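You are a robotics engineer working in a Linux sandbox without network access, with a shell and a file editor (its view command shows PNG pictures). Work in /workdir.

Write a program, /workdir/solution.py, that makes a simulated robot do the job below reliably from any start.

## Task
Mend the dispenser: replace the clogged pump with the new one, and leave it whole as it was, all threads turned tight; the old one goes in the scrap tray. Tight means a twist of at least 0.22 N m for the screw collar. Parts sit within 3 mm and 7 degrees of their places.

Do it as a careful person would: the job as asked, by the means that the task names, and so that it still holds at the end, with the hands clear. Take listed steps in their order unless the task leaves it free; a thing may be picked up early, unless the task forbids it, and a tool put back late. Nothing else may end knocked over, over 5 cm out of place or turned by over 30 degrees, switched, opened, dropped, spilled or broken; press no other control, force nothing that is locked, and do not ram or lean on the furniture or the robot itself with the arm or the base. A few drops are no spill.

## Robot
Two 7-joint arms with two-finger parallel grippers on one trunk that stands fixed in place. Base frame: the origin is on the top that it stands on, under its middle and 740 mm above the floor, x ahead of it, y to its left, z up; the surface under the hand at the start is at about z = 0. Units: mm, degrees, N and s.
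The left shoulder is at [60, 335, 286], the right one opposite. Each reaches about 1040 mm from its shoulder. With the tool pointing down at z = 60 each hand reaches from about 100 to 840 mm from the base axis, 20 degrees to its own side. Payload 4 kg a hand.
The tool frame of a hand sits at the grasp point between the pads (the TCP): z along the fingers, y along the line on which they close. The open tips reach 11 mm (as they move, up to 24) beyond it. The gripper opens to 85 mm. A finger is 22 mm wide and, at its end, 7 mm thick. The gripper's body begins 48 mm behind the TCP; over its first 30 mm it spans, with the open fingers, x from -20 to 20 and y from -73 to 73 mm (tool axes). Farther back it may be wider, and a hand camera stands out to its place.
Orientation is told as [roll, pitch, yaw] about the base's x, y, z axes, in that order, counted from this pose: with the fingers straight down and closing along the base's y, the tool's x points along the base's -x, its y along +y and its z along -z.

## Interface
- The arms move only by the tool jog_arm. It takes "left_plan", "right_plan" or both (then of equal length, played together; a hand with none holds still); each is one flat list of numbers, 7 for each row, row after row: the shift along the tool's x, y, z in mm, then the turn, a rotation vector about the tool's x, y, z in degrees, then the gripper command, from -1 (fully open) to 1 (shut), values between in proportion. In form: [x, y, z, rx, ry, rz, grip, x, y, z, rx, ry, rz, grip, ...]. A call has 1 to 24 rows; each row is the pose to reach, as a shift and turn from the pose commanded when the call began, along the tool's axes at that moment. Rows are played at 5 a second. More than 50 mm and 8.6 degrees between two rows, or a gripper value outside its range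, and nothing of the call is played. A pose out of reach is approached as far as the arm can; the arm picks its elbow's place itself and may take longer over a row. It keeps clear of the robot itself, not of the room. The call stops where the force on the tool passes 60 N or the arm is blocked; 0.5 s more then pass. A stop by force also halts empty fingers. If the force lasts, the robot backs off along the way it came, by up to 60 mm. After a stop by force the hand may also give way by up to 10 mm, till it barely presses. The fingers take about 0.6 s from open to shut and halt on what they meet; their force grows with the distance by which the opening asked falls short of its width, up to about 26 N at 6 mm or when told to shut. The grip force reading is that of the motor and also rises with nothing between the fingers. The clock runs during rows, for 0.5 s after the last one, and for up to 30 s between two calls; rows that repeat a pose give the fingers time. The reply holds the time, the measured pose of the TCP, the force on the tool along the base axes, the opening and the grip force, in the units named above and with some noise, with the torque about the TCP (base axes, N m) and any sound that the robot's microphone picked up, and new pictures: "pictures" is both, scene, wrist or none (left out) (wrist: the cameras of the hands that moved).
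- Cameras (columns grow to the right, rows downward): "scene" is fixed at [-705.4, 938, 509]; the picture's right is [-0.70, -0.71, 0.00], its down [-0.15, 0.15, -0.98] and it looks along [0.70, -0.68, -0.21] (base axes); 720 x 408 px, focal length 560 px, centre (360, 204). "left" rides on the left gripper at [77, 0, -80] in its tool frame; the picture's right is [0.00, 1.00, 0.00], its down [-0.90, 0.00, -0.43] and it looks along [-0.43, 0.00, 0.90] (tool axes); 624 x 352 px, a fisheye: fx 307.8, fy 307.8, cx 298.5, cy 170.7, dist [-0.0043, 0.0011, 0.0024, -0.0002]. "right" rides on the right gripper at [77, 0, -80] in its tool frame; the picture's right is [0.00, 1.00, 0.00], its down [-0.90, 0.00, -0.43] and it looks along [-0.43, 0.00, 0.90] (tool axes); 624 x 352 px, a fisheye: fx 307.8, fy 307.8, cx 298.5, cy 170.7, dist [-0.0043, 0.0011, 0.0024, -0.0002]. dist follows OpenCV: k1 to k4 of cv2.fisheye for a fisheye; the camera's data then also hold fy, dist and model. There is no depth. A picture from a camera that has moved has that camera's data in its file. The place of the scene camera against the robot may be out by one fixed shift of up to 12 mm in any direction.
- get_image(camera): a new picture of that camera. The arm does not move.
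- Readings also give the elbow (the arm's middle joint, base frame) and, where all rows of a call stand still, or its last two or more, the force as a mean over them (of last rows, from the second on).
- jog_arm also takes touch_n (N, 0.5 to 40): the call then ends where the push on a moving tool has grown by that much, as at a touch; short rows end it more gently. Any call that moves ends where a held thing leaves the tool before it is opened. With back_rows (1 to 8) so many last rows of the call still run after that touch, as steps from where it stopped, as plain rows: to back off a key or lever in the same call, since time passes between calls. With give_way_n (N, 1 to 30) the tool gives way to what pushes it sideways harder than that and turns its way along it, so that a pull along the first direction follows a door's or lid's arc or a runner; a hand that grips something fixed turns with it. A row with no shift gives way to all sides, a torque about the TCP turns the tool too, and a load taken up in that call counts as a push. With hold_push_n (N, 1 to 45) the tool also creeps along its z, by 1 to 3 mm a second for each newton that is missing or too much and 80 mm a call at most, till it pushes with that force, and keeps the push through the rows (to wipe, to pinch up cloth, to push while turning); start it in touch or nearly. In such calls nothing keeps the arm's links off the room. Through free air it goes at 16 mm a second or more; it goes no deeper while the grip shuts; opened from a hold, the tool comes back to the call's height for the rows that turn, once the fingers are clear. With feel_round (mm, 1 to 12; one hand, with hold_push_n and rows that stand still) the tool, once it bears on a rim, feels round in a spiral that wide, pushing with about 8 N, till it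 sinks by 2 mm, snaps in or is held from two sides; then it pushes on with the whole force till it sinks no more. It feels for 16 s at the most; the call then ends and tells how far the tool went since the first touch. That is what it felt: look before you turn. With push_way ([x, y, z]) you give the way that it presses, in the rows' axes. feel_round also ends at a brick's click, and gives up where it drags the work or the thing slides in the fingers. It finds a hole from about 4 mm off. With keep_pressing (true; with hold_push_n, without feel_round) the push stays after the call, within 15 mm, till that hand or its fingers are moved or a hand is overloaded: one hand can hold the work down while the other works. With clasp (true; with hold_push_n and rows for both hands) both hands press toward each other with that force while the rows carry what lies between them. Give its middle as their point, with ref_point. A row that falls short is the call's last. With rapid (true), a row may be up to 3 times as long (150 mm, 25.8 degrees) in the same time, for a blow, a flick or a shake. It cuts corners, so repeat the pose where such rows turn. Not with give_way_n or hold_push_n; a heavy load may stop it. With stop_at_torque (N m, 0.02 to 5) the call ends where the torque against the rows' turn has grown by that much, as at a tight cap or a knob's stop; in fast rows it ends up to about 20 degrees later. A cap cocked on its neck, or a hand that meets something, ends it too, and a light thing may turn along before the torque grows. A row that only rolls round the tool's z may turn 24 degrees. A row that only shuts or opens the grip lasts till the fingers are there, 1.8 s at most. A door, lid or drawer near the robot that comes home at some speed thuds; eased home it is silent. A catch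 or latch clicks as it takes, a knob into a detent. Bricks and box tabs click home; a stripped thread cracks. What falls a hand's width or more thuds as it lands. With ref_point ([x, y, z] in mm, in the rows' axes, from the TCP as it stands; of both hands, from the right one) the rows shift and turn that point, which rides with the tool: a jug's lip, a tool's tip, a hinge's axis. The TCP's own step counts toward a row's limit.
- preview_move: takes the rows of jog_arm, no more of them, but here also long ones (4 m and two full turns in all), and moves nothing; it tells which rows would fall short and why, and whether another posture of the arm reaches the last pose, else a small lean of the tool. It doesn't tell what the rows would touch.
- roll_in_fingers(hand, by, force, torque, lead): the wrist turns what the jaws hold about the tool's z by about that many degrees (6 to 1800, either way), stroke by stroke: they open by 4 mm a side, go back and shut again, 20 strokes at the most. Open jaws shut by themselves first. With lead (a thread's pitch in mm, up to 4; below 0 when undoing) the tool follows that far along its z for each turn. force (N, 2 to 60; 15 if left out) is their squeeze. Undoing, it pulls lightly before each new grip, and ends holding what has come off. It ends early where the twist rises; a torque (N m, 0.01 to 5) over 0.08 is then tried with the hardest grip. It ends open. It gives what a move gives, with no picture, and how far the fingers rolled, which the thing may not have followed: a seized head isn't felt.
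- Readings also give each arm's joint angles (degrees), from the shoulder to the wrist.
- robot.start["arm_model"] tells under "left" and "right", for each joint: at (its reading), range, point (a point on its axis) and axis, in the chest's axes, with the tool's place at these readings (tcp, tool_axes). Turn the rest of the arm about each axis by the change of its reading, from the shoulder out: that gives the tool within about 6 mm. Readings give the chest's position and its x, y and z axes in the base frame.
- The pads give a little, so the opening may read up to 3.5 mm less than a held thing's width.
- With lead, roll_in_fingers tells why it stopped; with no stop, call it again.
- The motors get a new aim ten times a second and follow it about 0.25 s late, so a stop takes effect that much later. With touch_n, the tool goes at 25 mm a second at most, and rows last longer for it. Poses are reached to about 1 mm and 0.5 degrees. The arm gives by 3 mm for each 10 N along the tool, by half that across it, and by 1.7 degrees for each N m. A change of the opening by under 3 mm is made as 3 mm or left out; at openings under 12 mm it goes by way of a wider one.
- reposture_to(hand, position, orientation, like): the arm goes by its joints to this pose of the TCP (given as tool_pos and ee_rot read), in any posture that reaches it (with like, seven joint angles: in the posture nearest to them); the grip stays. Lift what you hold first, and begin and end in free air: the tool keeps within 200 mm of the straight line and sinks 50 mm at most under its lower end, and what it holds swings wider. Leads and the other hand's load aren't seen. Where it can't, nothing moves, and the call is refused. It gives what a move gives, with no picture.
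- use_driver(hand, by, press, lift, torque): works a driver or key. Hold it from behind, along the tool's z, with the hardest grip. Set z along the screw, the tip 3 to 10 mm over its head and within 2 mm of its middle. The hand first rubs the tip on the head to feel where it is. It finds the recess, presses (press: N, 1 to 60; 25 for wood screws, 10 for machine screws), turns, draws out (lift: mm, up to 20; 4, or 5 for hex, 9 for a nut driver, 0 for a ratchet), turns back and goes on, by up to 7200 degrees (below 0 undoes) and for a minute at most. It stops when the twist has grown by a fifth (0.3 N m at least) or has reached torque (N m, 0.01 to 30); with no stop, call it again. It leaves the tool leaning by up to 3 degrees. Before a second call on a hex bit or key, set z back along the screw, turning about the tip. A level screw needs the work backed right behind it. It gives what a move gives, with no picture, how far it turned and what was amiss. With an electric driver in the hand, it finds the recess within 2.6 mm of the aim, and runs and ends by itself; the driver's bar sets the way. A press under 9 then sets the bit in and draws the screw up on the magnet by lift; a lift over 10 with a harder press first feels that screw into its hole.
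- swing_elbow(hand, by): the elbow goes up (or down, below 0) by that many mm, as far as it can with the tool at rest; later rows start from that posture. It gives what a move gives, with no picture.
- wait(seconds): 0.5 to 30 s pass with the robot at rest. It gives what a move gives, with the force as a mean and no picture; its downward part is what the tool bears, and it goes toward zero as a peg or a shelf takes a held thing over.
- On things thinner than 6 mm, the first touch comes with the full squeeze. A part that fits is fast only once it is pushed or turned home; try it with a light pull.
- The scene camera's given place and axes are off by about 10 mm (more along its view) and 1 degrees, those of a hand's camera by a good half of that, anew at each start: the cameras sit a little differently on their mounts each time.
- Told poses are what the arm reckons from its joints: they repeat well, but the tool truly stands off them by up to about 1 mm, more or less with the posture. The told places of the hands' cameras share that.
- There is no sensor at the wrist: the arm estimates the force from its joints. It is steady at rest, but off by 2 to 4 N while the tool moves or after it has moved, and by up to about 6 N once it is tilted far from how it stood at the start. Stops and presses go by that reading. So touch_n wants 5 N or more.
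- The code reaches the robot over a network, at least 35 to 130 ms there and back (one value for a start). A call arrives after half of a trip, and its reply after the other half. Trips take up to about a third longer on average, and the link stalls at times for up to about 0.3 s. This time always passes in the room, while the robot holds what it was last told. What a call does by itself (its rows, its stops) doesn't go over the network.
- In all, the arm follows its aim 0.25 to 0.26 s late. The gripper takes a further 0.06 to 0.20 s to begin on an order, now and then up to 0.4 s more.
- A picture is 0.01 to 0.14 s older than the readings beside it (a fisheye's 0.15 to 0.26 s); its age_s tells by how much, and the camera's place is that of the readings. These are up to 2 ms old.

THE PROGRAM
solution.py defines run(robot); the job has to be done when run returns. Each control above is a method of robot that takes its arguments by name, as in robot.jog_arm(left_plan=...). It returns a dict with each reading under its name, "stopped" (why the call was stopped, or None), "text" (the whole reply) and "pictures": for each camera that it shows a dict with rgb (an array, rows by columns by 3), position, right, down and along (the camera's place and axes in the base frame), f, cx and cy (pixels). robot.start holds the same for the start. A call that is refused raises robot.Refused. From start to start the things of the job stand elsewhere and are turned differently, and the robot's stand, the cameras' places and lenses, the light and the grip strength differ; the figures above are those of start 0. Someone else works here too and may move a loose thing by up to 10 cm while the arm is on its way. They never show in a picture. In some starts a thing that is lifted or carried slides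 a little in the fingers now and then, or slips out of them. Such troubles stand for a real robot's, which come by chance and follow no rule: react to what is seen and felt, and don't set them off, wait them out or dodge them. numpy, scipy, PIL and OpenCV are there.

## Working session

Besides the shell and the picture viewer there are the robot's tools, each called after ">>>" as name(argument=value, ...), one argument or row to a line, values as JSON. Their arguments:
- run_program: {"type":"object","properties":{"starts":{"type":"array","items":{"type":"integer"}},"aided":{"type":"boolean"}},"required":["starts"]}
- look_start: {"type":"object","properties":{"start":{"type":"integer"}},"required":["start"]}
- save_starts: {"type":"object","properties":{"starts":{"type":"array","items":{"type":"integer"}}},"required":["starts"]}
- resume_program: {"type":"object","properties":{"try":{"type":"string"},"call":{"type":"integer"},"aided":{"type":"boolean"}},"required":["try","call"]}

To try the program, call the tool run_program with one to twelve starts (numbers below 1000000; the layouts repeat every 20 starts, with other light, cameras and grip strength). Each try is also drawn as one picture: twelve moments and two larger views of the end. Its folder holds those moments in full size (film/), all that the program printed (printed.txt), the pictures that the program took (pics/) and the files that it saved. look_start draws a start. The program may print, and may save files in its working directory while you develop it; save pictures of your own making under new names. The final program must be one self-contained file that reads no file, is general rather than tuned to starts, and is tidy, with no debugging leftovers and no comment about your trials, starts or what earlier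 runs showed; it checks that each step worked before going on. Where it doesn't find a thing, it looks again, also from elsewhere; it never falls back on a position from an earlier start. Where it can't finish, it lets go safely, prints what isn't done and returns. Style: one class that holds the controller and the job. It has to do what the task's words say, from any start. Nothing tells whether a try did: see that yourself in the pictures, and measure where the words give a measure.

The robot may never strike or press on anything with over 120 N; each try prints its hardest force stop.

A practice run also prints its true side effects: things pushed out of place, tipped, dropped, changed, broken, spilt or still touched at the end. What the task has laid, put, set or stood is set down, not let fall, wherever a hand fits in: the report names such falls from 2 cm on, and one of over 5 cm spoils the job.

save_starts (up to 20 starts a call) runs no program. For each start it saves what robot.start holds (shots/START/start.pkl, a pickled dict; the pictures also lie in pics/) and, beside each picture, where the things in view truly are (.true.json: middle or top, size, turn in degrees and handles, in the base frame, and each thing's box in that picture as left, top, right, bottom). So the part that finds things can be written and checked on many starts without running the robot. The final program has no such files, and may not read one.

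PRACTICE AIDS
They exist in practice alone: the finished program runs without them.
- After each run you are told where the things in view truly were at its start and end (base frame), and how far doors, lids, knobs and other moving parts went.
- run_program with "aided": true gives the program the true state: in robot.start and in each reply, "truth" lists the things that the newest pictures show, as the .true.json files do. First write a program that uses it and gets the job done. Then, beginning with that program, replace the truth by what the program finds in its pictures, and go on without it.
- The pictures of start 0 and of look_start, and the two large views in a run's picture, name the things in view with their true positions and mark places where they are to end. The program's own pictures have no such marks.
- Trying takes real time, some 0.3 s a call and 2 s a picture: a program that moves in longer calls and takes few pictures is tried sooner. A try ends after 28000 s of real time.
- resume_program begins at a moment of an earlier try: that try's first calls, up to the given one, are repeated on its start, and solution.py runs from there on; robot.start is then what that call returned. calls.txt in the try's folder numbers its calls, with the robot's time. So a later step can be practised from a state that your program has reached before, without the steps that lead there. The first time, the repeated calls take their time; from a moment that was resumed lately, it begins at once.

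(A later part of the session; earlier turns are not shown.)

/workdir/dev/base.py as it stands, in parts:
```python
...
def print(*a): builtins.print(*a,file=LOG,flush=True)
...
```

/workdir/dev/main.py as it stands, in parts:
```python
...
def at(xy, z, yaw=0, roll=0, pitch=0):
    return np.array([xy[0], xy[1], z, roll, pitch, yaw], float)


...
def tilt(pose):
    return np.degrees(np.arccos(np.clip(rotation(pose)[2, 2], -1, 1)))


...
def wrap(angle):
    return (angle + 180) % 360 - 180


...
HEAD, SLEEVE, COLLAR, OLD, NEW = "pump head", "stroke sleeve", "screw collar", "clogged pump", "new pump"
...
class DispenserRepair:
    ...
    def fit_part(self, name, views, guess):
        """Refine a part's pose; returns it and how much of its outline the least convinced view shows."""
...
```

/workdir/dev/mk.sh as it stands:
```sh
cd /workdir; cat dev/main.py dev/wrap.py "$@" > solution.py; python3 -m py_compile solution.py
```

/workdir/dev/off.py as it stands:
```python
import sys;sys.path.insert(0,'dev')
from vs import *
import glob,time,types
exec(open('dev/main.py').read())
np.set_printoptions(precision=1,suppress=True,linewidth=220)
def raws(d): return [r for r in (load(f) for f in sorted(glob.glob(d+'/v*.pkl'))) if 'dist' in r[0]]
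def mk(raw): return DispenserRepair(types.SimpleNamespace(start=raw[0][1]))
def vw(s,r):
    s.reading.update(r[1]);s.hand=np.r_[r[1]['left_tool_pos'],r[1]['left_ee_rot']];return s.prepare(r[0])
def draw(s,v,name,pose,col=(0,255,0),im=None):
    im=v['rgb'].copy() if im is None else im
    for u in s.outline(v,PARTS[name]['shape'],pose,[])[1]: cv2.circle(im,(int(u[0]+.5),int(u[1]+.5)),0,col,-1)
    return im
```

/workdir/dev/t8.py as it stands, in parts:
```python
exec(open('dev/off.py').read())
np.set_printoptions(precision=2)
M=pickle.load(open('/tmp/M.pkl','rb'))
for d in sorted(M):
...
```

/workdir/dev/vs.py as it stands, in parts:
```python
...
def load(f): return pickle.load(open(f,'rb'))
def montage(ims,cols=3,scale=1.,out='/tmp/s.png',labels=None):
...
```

View /tmp/s.png

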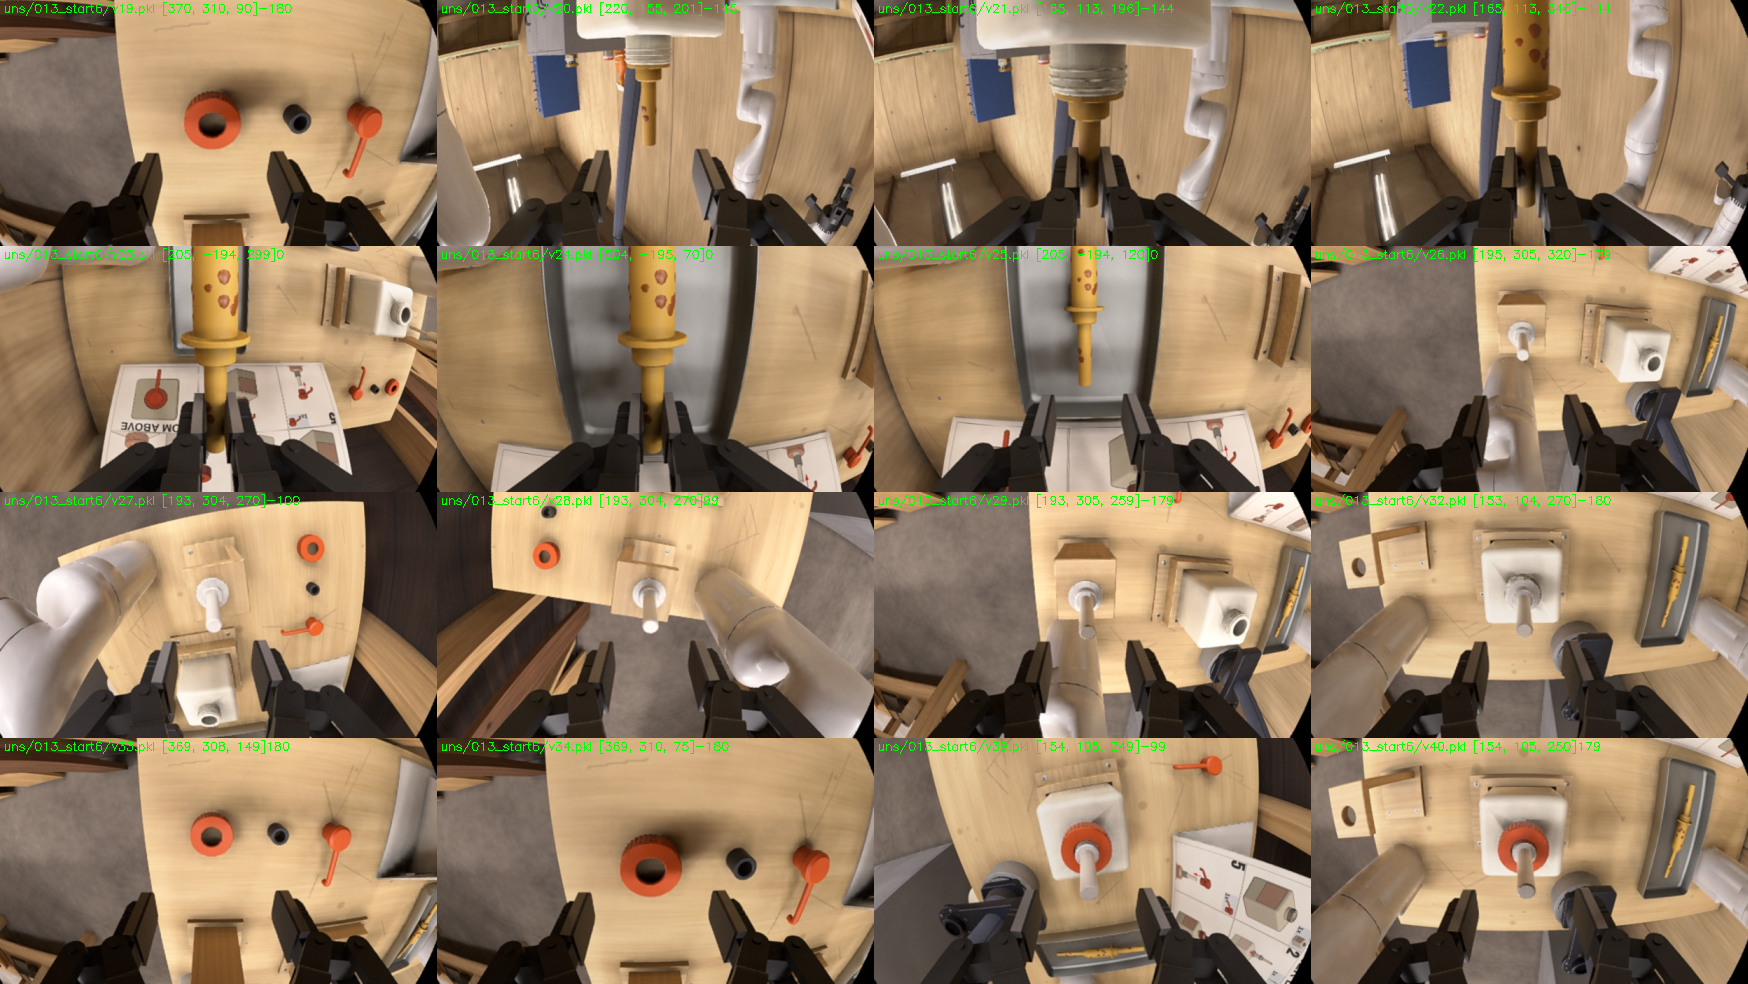

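```bash
cd /workdir && cat > dev/t9.py <<'E'
exec(open('dev/off.py').read())
M=pickle.load(open('/tmp/M.pkl','rb'));ims=[]
def sel(raw,p,yaw,after=0):
    for i,r in enumerate(raw):
        if i>=after and np.linalg.norm(np.subtract(r[1]['left_tool_pos'],p))<4 and abs(wrap(r[1]['left_ee_rot'][2]-yaw))<4: return i
for d in sorted(M):
    raw=raws(d);s=mk(raw);vw(s,raw[0]);s.mount=M[d]
    s.dispenser=at((154,105),0,180);s.stand=at((195,303),0);s.tray=at((138,-198),0)
    s.where={OLD:at((170,-195),12,0,0,84),NEW:at(s.stand,142),COLLAR:at((370,310),0),SLEEVE:at((370,235),0),HEAD:at((370,160),0,180)}
    out=[]
    def T(name,idx,guess=None):
        if None in idx: return
        vs=[vw(s,raw[i]) for i in idx]
        p,q=s.fit_part(name,vs,s.where[name] if guess is None else guess);out.append(f'{name[:3]}{len(idx)} {p[:3] if tilt(p)<20 else p} {q:.2f}')
        if d[-2:] in('t6','t8'):ims.append(draw(s,vs[-1],name,p))
    a=sel(raw,(205,-195,120),0);T(OLD,[a])
    b=sel(raw,(194,305,270),-100);c=sel(raw,(194,305,260),180);T(NEW,[b]);T(NEW,[b,c])
    e=sel(raw,(154,105,270),180,c or 0);T(NEW,[e],at((154,105),149));T(OLD,[e])
    T(NEW,[c],at((154,105),149)); T(NEW,[e],at(s.stand,142)); T(OLD,[e],at((154,105),149))
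    print(d[-7:],' | '.join(out))
montage(ims,4,.75)
E
python3 dev/t9.py | sed 's/  */ /g'
```

```text
start11 clo1 [ 158.6 -196.9 20.2 -0. 83.1 0.6] 0.98 | new1 [193.6 307.5 145.9] 0.92 | new2 [193.7 305.7 142.8] 0.71 | new1 [152.1 104.9 147.7] 0.84 | clo1 [ 160.9 -200.6 14.1 0.2 86.7 -1.8] 0.98 | new1 [155.6 103.2 149.1] 0.06 | new1 [197.8 293.1 141.5] 0.29 | clo1 [163.3 105.6 147.8] 0.26
start12 clo1 [ 159.7 -195.5 18.3 -0.3 82.9 -0.1] 0.98 | new1 [194.6 307.6 145.5] 0.93 | new2 [194.6 306.2 142.8] 0.94 | new1 [152.4 106.1 146.7] 0.96 | clo1 [ 159.7 -201.1 14.6 0.2 86.8 -2.1] 0.99 | new1 [142.8 103.1 150.1] 0.08 | new1 [199.7 291.1 141.3] 0.22 | clo1 [164. 104.6 148. ] 0.33
start13 clo1 [ 173.8 -186.6 11.1 -1.1 77.6 10.3] 0.22 | new1 [193.9 308.2 147. ] 0.95 | new2 [194. 306.3 143.6] 0.84 | new1 [152.1 105.2 146.3] 0.99 | clo1 [ 159.5 -189.2 13. -0.1 86.2 1.9] 0.98 | new1 [151. 89. 151.4] 0.17 | new1 [198.1 291. 141.4] 0.23 | clo1 [164.4 106.4 148.2] 0.25
start14 clo1 [ 160.1 -195.4 17.3 -0.1 82.5 0.5] 0.97 | new1 [191.9 307.7 146.8] 0.96 | new2 [191.9 305.6 142.1] 0.65 | new1 [151.3 106.4 146.4] 0.94 | clo1 [ 159.8 -199.7 13.6 0.2 86.2 -1.2] 0.97 | new1 [142.8 96.1 150.9] 0.08 | new1 [197.6 292.6 141.6] 0.24 | clo1 [163.3 106.3 148.2] 0.27
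start15 clo1 [ 158.5 -196.1 19.3 -0.1 83.2 -0.2] 0.99 | new1 [195.8 305.5 145.4] 1.00 | new2 [195.6 304.4 143.5] 0.91 | new1 [154.5 104.2 146.7] 1.00 | clo1 [ 158.9 -203.4 14.8 0.2 86.5 -2.2] 0.99 | new1 [144.6 116.3 148.3] 0.35 | new1 [190. 289. 141.7] 0.31 | clo1 [163.6 103.7 147.3] 0.35
start18 clo1 [ 158.2 -194.7 15.9 -0. 82.5 -0.1] 0.98 | new1 [193.8 308.3 146.3] 0.93 | new2 [193.6 306.5 143.1] 0.86 | new1 [153.6 106.1 147.7] 1.00 | clo1 [ 157.9 -201.2 13.8 0.1 85.8 -1.2] 0.98 | new1 [154.8 114.6 147.8] 0.23 | new1 [197.8 291. 141.2] 0.21 | clo1 [160.2 105.6 148.4] 0.16
start19 clo1 [ 160.6 -196.3 16.9 -0.1 81.4 0.1] 0.99 | new1 [194.8 306.8 145.6] 1.00 | new2 [194.6 305. 142.8] 0.81 | new1 [155.7 97.3 149.9] 0.02
_start6 clo1 [ 158.3 -196.6 17.8 -0.2 83.2 0.4] 0.99 | new1 [193.3 306.8 145.9] 0.95 | new2 [193.5 305.9 143. ] 0.88 | new1 [151.8 105.9 147. ] 1.00 | clo1 [ 159.9 -202.4 14.8 0.2 86.4 -1.5] 0.96 | new1 [172.5 103.7 148.1] 0.23 | new1 [197.7 293.6 141.6] 0.23 | clo1 [162.3 106.3 148.3] 0.23
_start7 clo1 [ 159.4 -194.9 18.2 -0.1 82.8 0.1] 0.98 | new1 [194.2 307.3 145.7] 0.98 | new2 [193.8 305.9 143.4] 0.90 | new1 [151.3 105.5 145.8] 0.99 | clo1 [ 158.5 -201. 14.9 0.1 85.7 -1.2] 0.99 | new1 [166.4 125.2 146.5] 0.58 | new1 [198.6 291.3 141.4] 0.22 | clo1 [163.2 105.5 148. ] 0.38
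_start8 clo1 [ 159. -194.8 17.2 -0.1 82.8 0.2] 0.96 | new1 [193.9 307.6 145.2] 0.92 | new2 [193.8 305.9 142.6] 0.83 | new1 [150. 105.9 145.7] 1.00 | clo1 [ 162.1 -202.1 14.7 0.1 85.7 -0.7] 0.98 | new1 [152.8 94. 150.5] 0.27 | new1 [198.1 291.5 141.6] 0.23 | clo1 [158.2 96.7 148.9] 0.31
_start9 clo1 [ 161.7 -194.5 17.1 0. 81.4 -0.2] 0.96 | new1 [194.2 307.2 144.7] 0.99 | new2 [194.2 306.3 143.1] 0.91 | new1 [154.6 106. 148.9] 1.00 | clo1 [ 160.9 -202.1 14.2 0.2 86.4 -2.3] 0.97 | new1 [152.3 94.7 150.5] 0.07 | new1 [192.8 289.8 141.8] 0.27 | clo1 [165.3 106.5 148.3] 0.23
```

View /tmp/s.png

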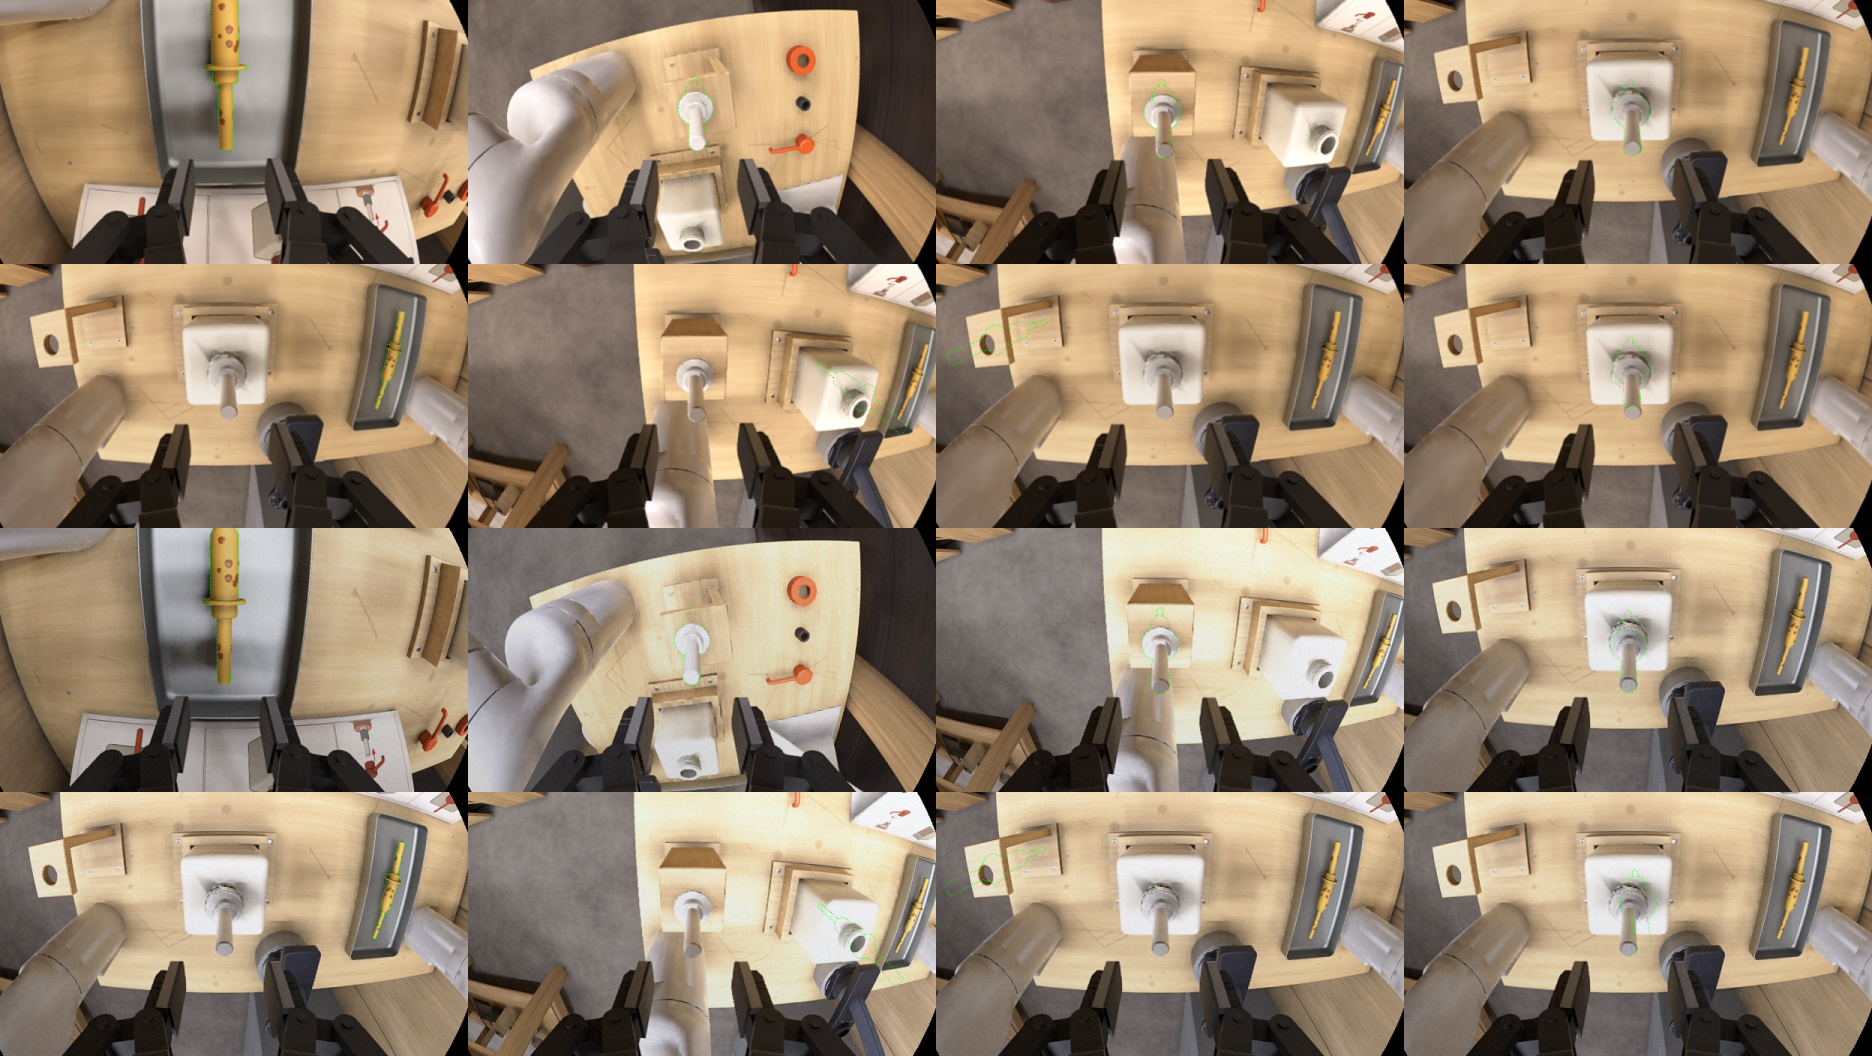

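```bash
cd /workdir && sh dev/mk.sh
```

```text
(no output)
```

>>> run_program(
  starts=[0,3,8,9],
  aided=true,
)

```text
start 0: the program ran to its end; ended at 274 s after 151 calls; force stops 0; side effects: none; picture: runs/015_start0/film.png
truly, at the start (base frame, mm): new pump middle [194.0, 305.0, 116.0], turned -90.0 degrees; stroke sleeve middle [154.0, 105.0, 173.0], turned -90.0 degrees; pump head middle [127.0, 105.0, 218.0], turned -90.0 degrees; screw collar middle [154.0, 105.0, 146.0], turned -90.0 degrees; clogged pump middle [154.0, 105.0, 123.0], turned -90.0 degrees; scrap tray top [134.0, -195.0, 4.0], turned -90.0 degrees; leaflet middle [382.0, -186.0, 133.0], turned -90.0 degrees
truly, at the end (base frame, mm): new pump middle [194.0, 305.0, 116.0], turned -90.0 degrees; stroke sleeve middle [330.0, 240.0, 10.0], turned -90.0 degrees; pump head middle [304.0, 135.0, 16.0], turned -90.0 degrees; screw collar middle [151.0, -45.0, 10.0], turned -11.0 degrees; clogged pump middle [375.0, 299.0, 14.0], turned -92.0 degrees; scrap tray top [134.0, -195.0, 4.0], turned -90.0 degrees; leaflet middle [382.0, -186.0, 133.0], turned -90.0 degrees; slow hardener can middle [153.0, 106.0, 79.0], turned -90.0 degrees
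Trying again: the hand has no way to get there.
Trying again: the hand has no way to get there.
Trying again: the hand has no way to get there.
Trying again: the hand has no way to get there.
Stopped: the hand has no way to get there. Not done: lay the clogged pump in the scrap tray; put in the new pump; screw the collar tight; put the stroke sleeve back; put the pump head back.

start 3: the program ran to its end; ended at 283 s after 151 calls; force stops 0; side effects: none; picture: runs/015_start3/film.png
truly, at the start (base frame, mm): new pump middle [194.0, 305.0, 116.0], turned -90.0 degrees; stroke sleeve middle [154.0, 105.0, 173.0], turned -90.0 degrees; pump head middle [127.0, 105.0, 218.0], turned -90.0 degrees; screw collar middle [154.0, 105.0, 146.0], turned -90.0 degrees; clogged pump middle [154.0, 105.0, 123.0], turned -90.0 degrees; scrap tray top [134.0, -195.0, 4.0], turned -90.0 degrees; leaflet middle [385.0, -182.0, 133.0], turned -89.0 degrees
truly, at the end (base frame, mm): new pump middle [194.0, 305.0, 116.0], turned -90.0 degrees; stroke sleeve middle [150.0, -46.0, 10.0], turned -91.0 degrees; pump head middle [306.0, 133.0, 16.0], turned -88.0 degrees; screw collar middle [329.0, 255.0, 10.0], turned -11.0 degrees; clogged pump middle [405.0, 179.0, 14.0], turned -1.0 degrees; scrap tray top [134.0, -195.0, 4.0], turned -90.0 degrees; leaflet middle [385.0, -182.0, 133.0], turned -89.0 degrees; slow hardener can middle [154.0, 105.0, 79.0], turned -90.0 degrees
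Trying again: the hand has no way to get there.
Trying again: the hand has no way to get there.
Trying again: the hand has no way to get there.
Trying again: the hand has no way to get there.
Stopped: the hand has no way to get there. Not done: lay the clogged pump in the scrap tray; put in the new pump; screw the collar tight; put the stroke sleeve back; put the pump head back.

start 8: the program ran to its end; ended at 608 s after 367 calls; force stops 0; side effects: none; picture: runs/015_start8/film.png
truly, at the start (base frame, mm): new pump middle [194.0, 305.0, 116.0], turned -90.0 degrees; stroke sleeve middle [154.0, 105.0, 173.0], turned -90.0 degrees; pump head middle [127.0, 105.0, 218.0], turned -90.0 degrees; screw collar middle [154.0, 105.0, 146.0], turned -90.0 degrees; clogged pump middle [154.0, 105.0, 123.0], turned -90.0 degrees; scrap tray top [134.0, -195.0, 4.0], turned -90.0 degrees; leaflet middle [393.0, -165.0, 133.0], turned -90.0 degrees
truly, at the end (base frame, mm): new pump middle [154.0, 106.0, 122.0], turned -127.0 degrees; stroke sleeve middle [155.0, 107.0, 173.0], turned -89.0 degrees; pump head middle [128.0, 106.0, 218.0], turned -90.0 degrees; screw collar middle [154.0, 106.0, 146.0], turned -26.0 degrees; clogged pump middle [137.0, -200.0, 18.0], turned -91.0 degrees; scrap tray top [134.0, -195.0, 4.0], turned -90.0 degrees; leaflet middle [393.0, -165.0, 133.0], turned -90.0 degrees; slow hardener can middle [154.0, 106.0, 79.0], turned -90.0 degrees
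The dispenser is mended.

start 9: the program ran to its end; ended at 288 s after 163 calls; force stops 0; side effects: none; picture: runs/015_start9/film.png
truly, at the start (base frame, mm): new pump middle [194.0, 305.0, 116.0], turned -90.0 degrees; stroke sleeve middle [154.0, 105.0, 173.0], turned -90.0 degrees; pump head middle [127.0, 105.0, 218.0], turned -90.0 degrees; screw collar middle [154.0, 105.0, 146.0], turned -90.0 degrees; clogged pump middle [154.0, 105.0, 123.0], turned -90.0 degrees; scrap tray top [134.0, -195.0, 4.0], turned -90.0 degrees; leaflet middle [393.0, -165.0, 133.0], turned -90.0 degrees
truly, at the end (base frame, mm): new pump middle [194.0, 305.0, 116.0], turned -90.0 degrees; stroke sleeve middle [16.0, -51.0, 11.0], turned -72.0 degrees; pump head middle [288.0, 210.0, 16.0], turned -91.0 degrees; screw collar middle [148.0, -45.0, 10.0], turned -11.0 degrees; clogged pump middle [346.0, 136.0, 14.0], turned -91.0 degrees; scrap tray top [134.0, -195.0, 4.0], turned -90.0 degrees; leaflet middle [393.0, -165.0, 133.0], turned -90.0 degrees; slow hardener can middle [153.0, 106.0, 79.0], turned -90.0 degrees
Trying again: the stroke sleeve slipped out of the fingers.
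Trying again: the hand has no way to get there.
Trying again: the hand has no way to get there.
Trying again: the hand has no way to get there.
Trying again: the hand has no way to get there.
Stopped: the hand has no way to get there. Not done: lay the clogged pump in the scrap tray; put in the new pump; screw the collar tight; put the stroke sleeve back; put the pump head back.
```

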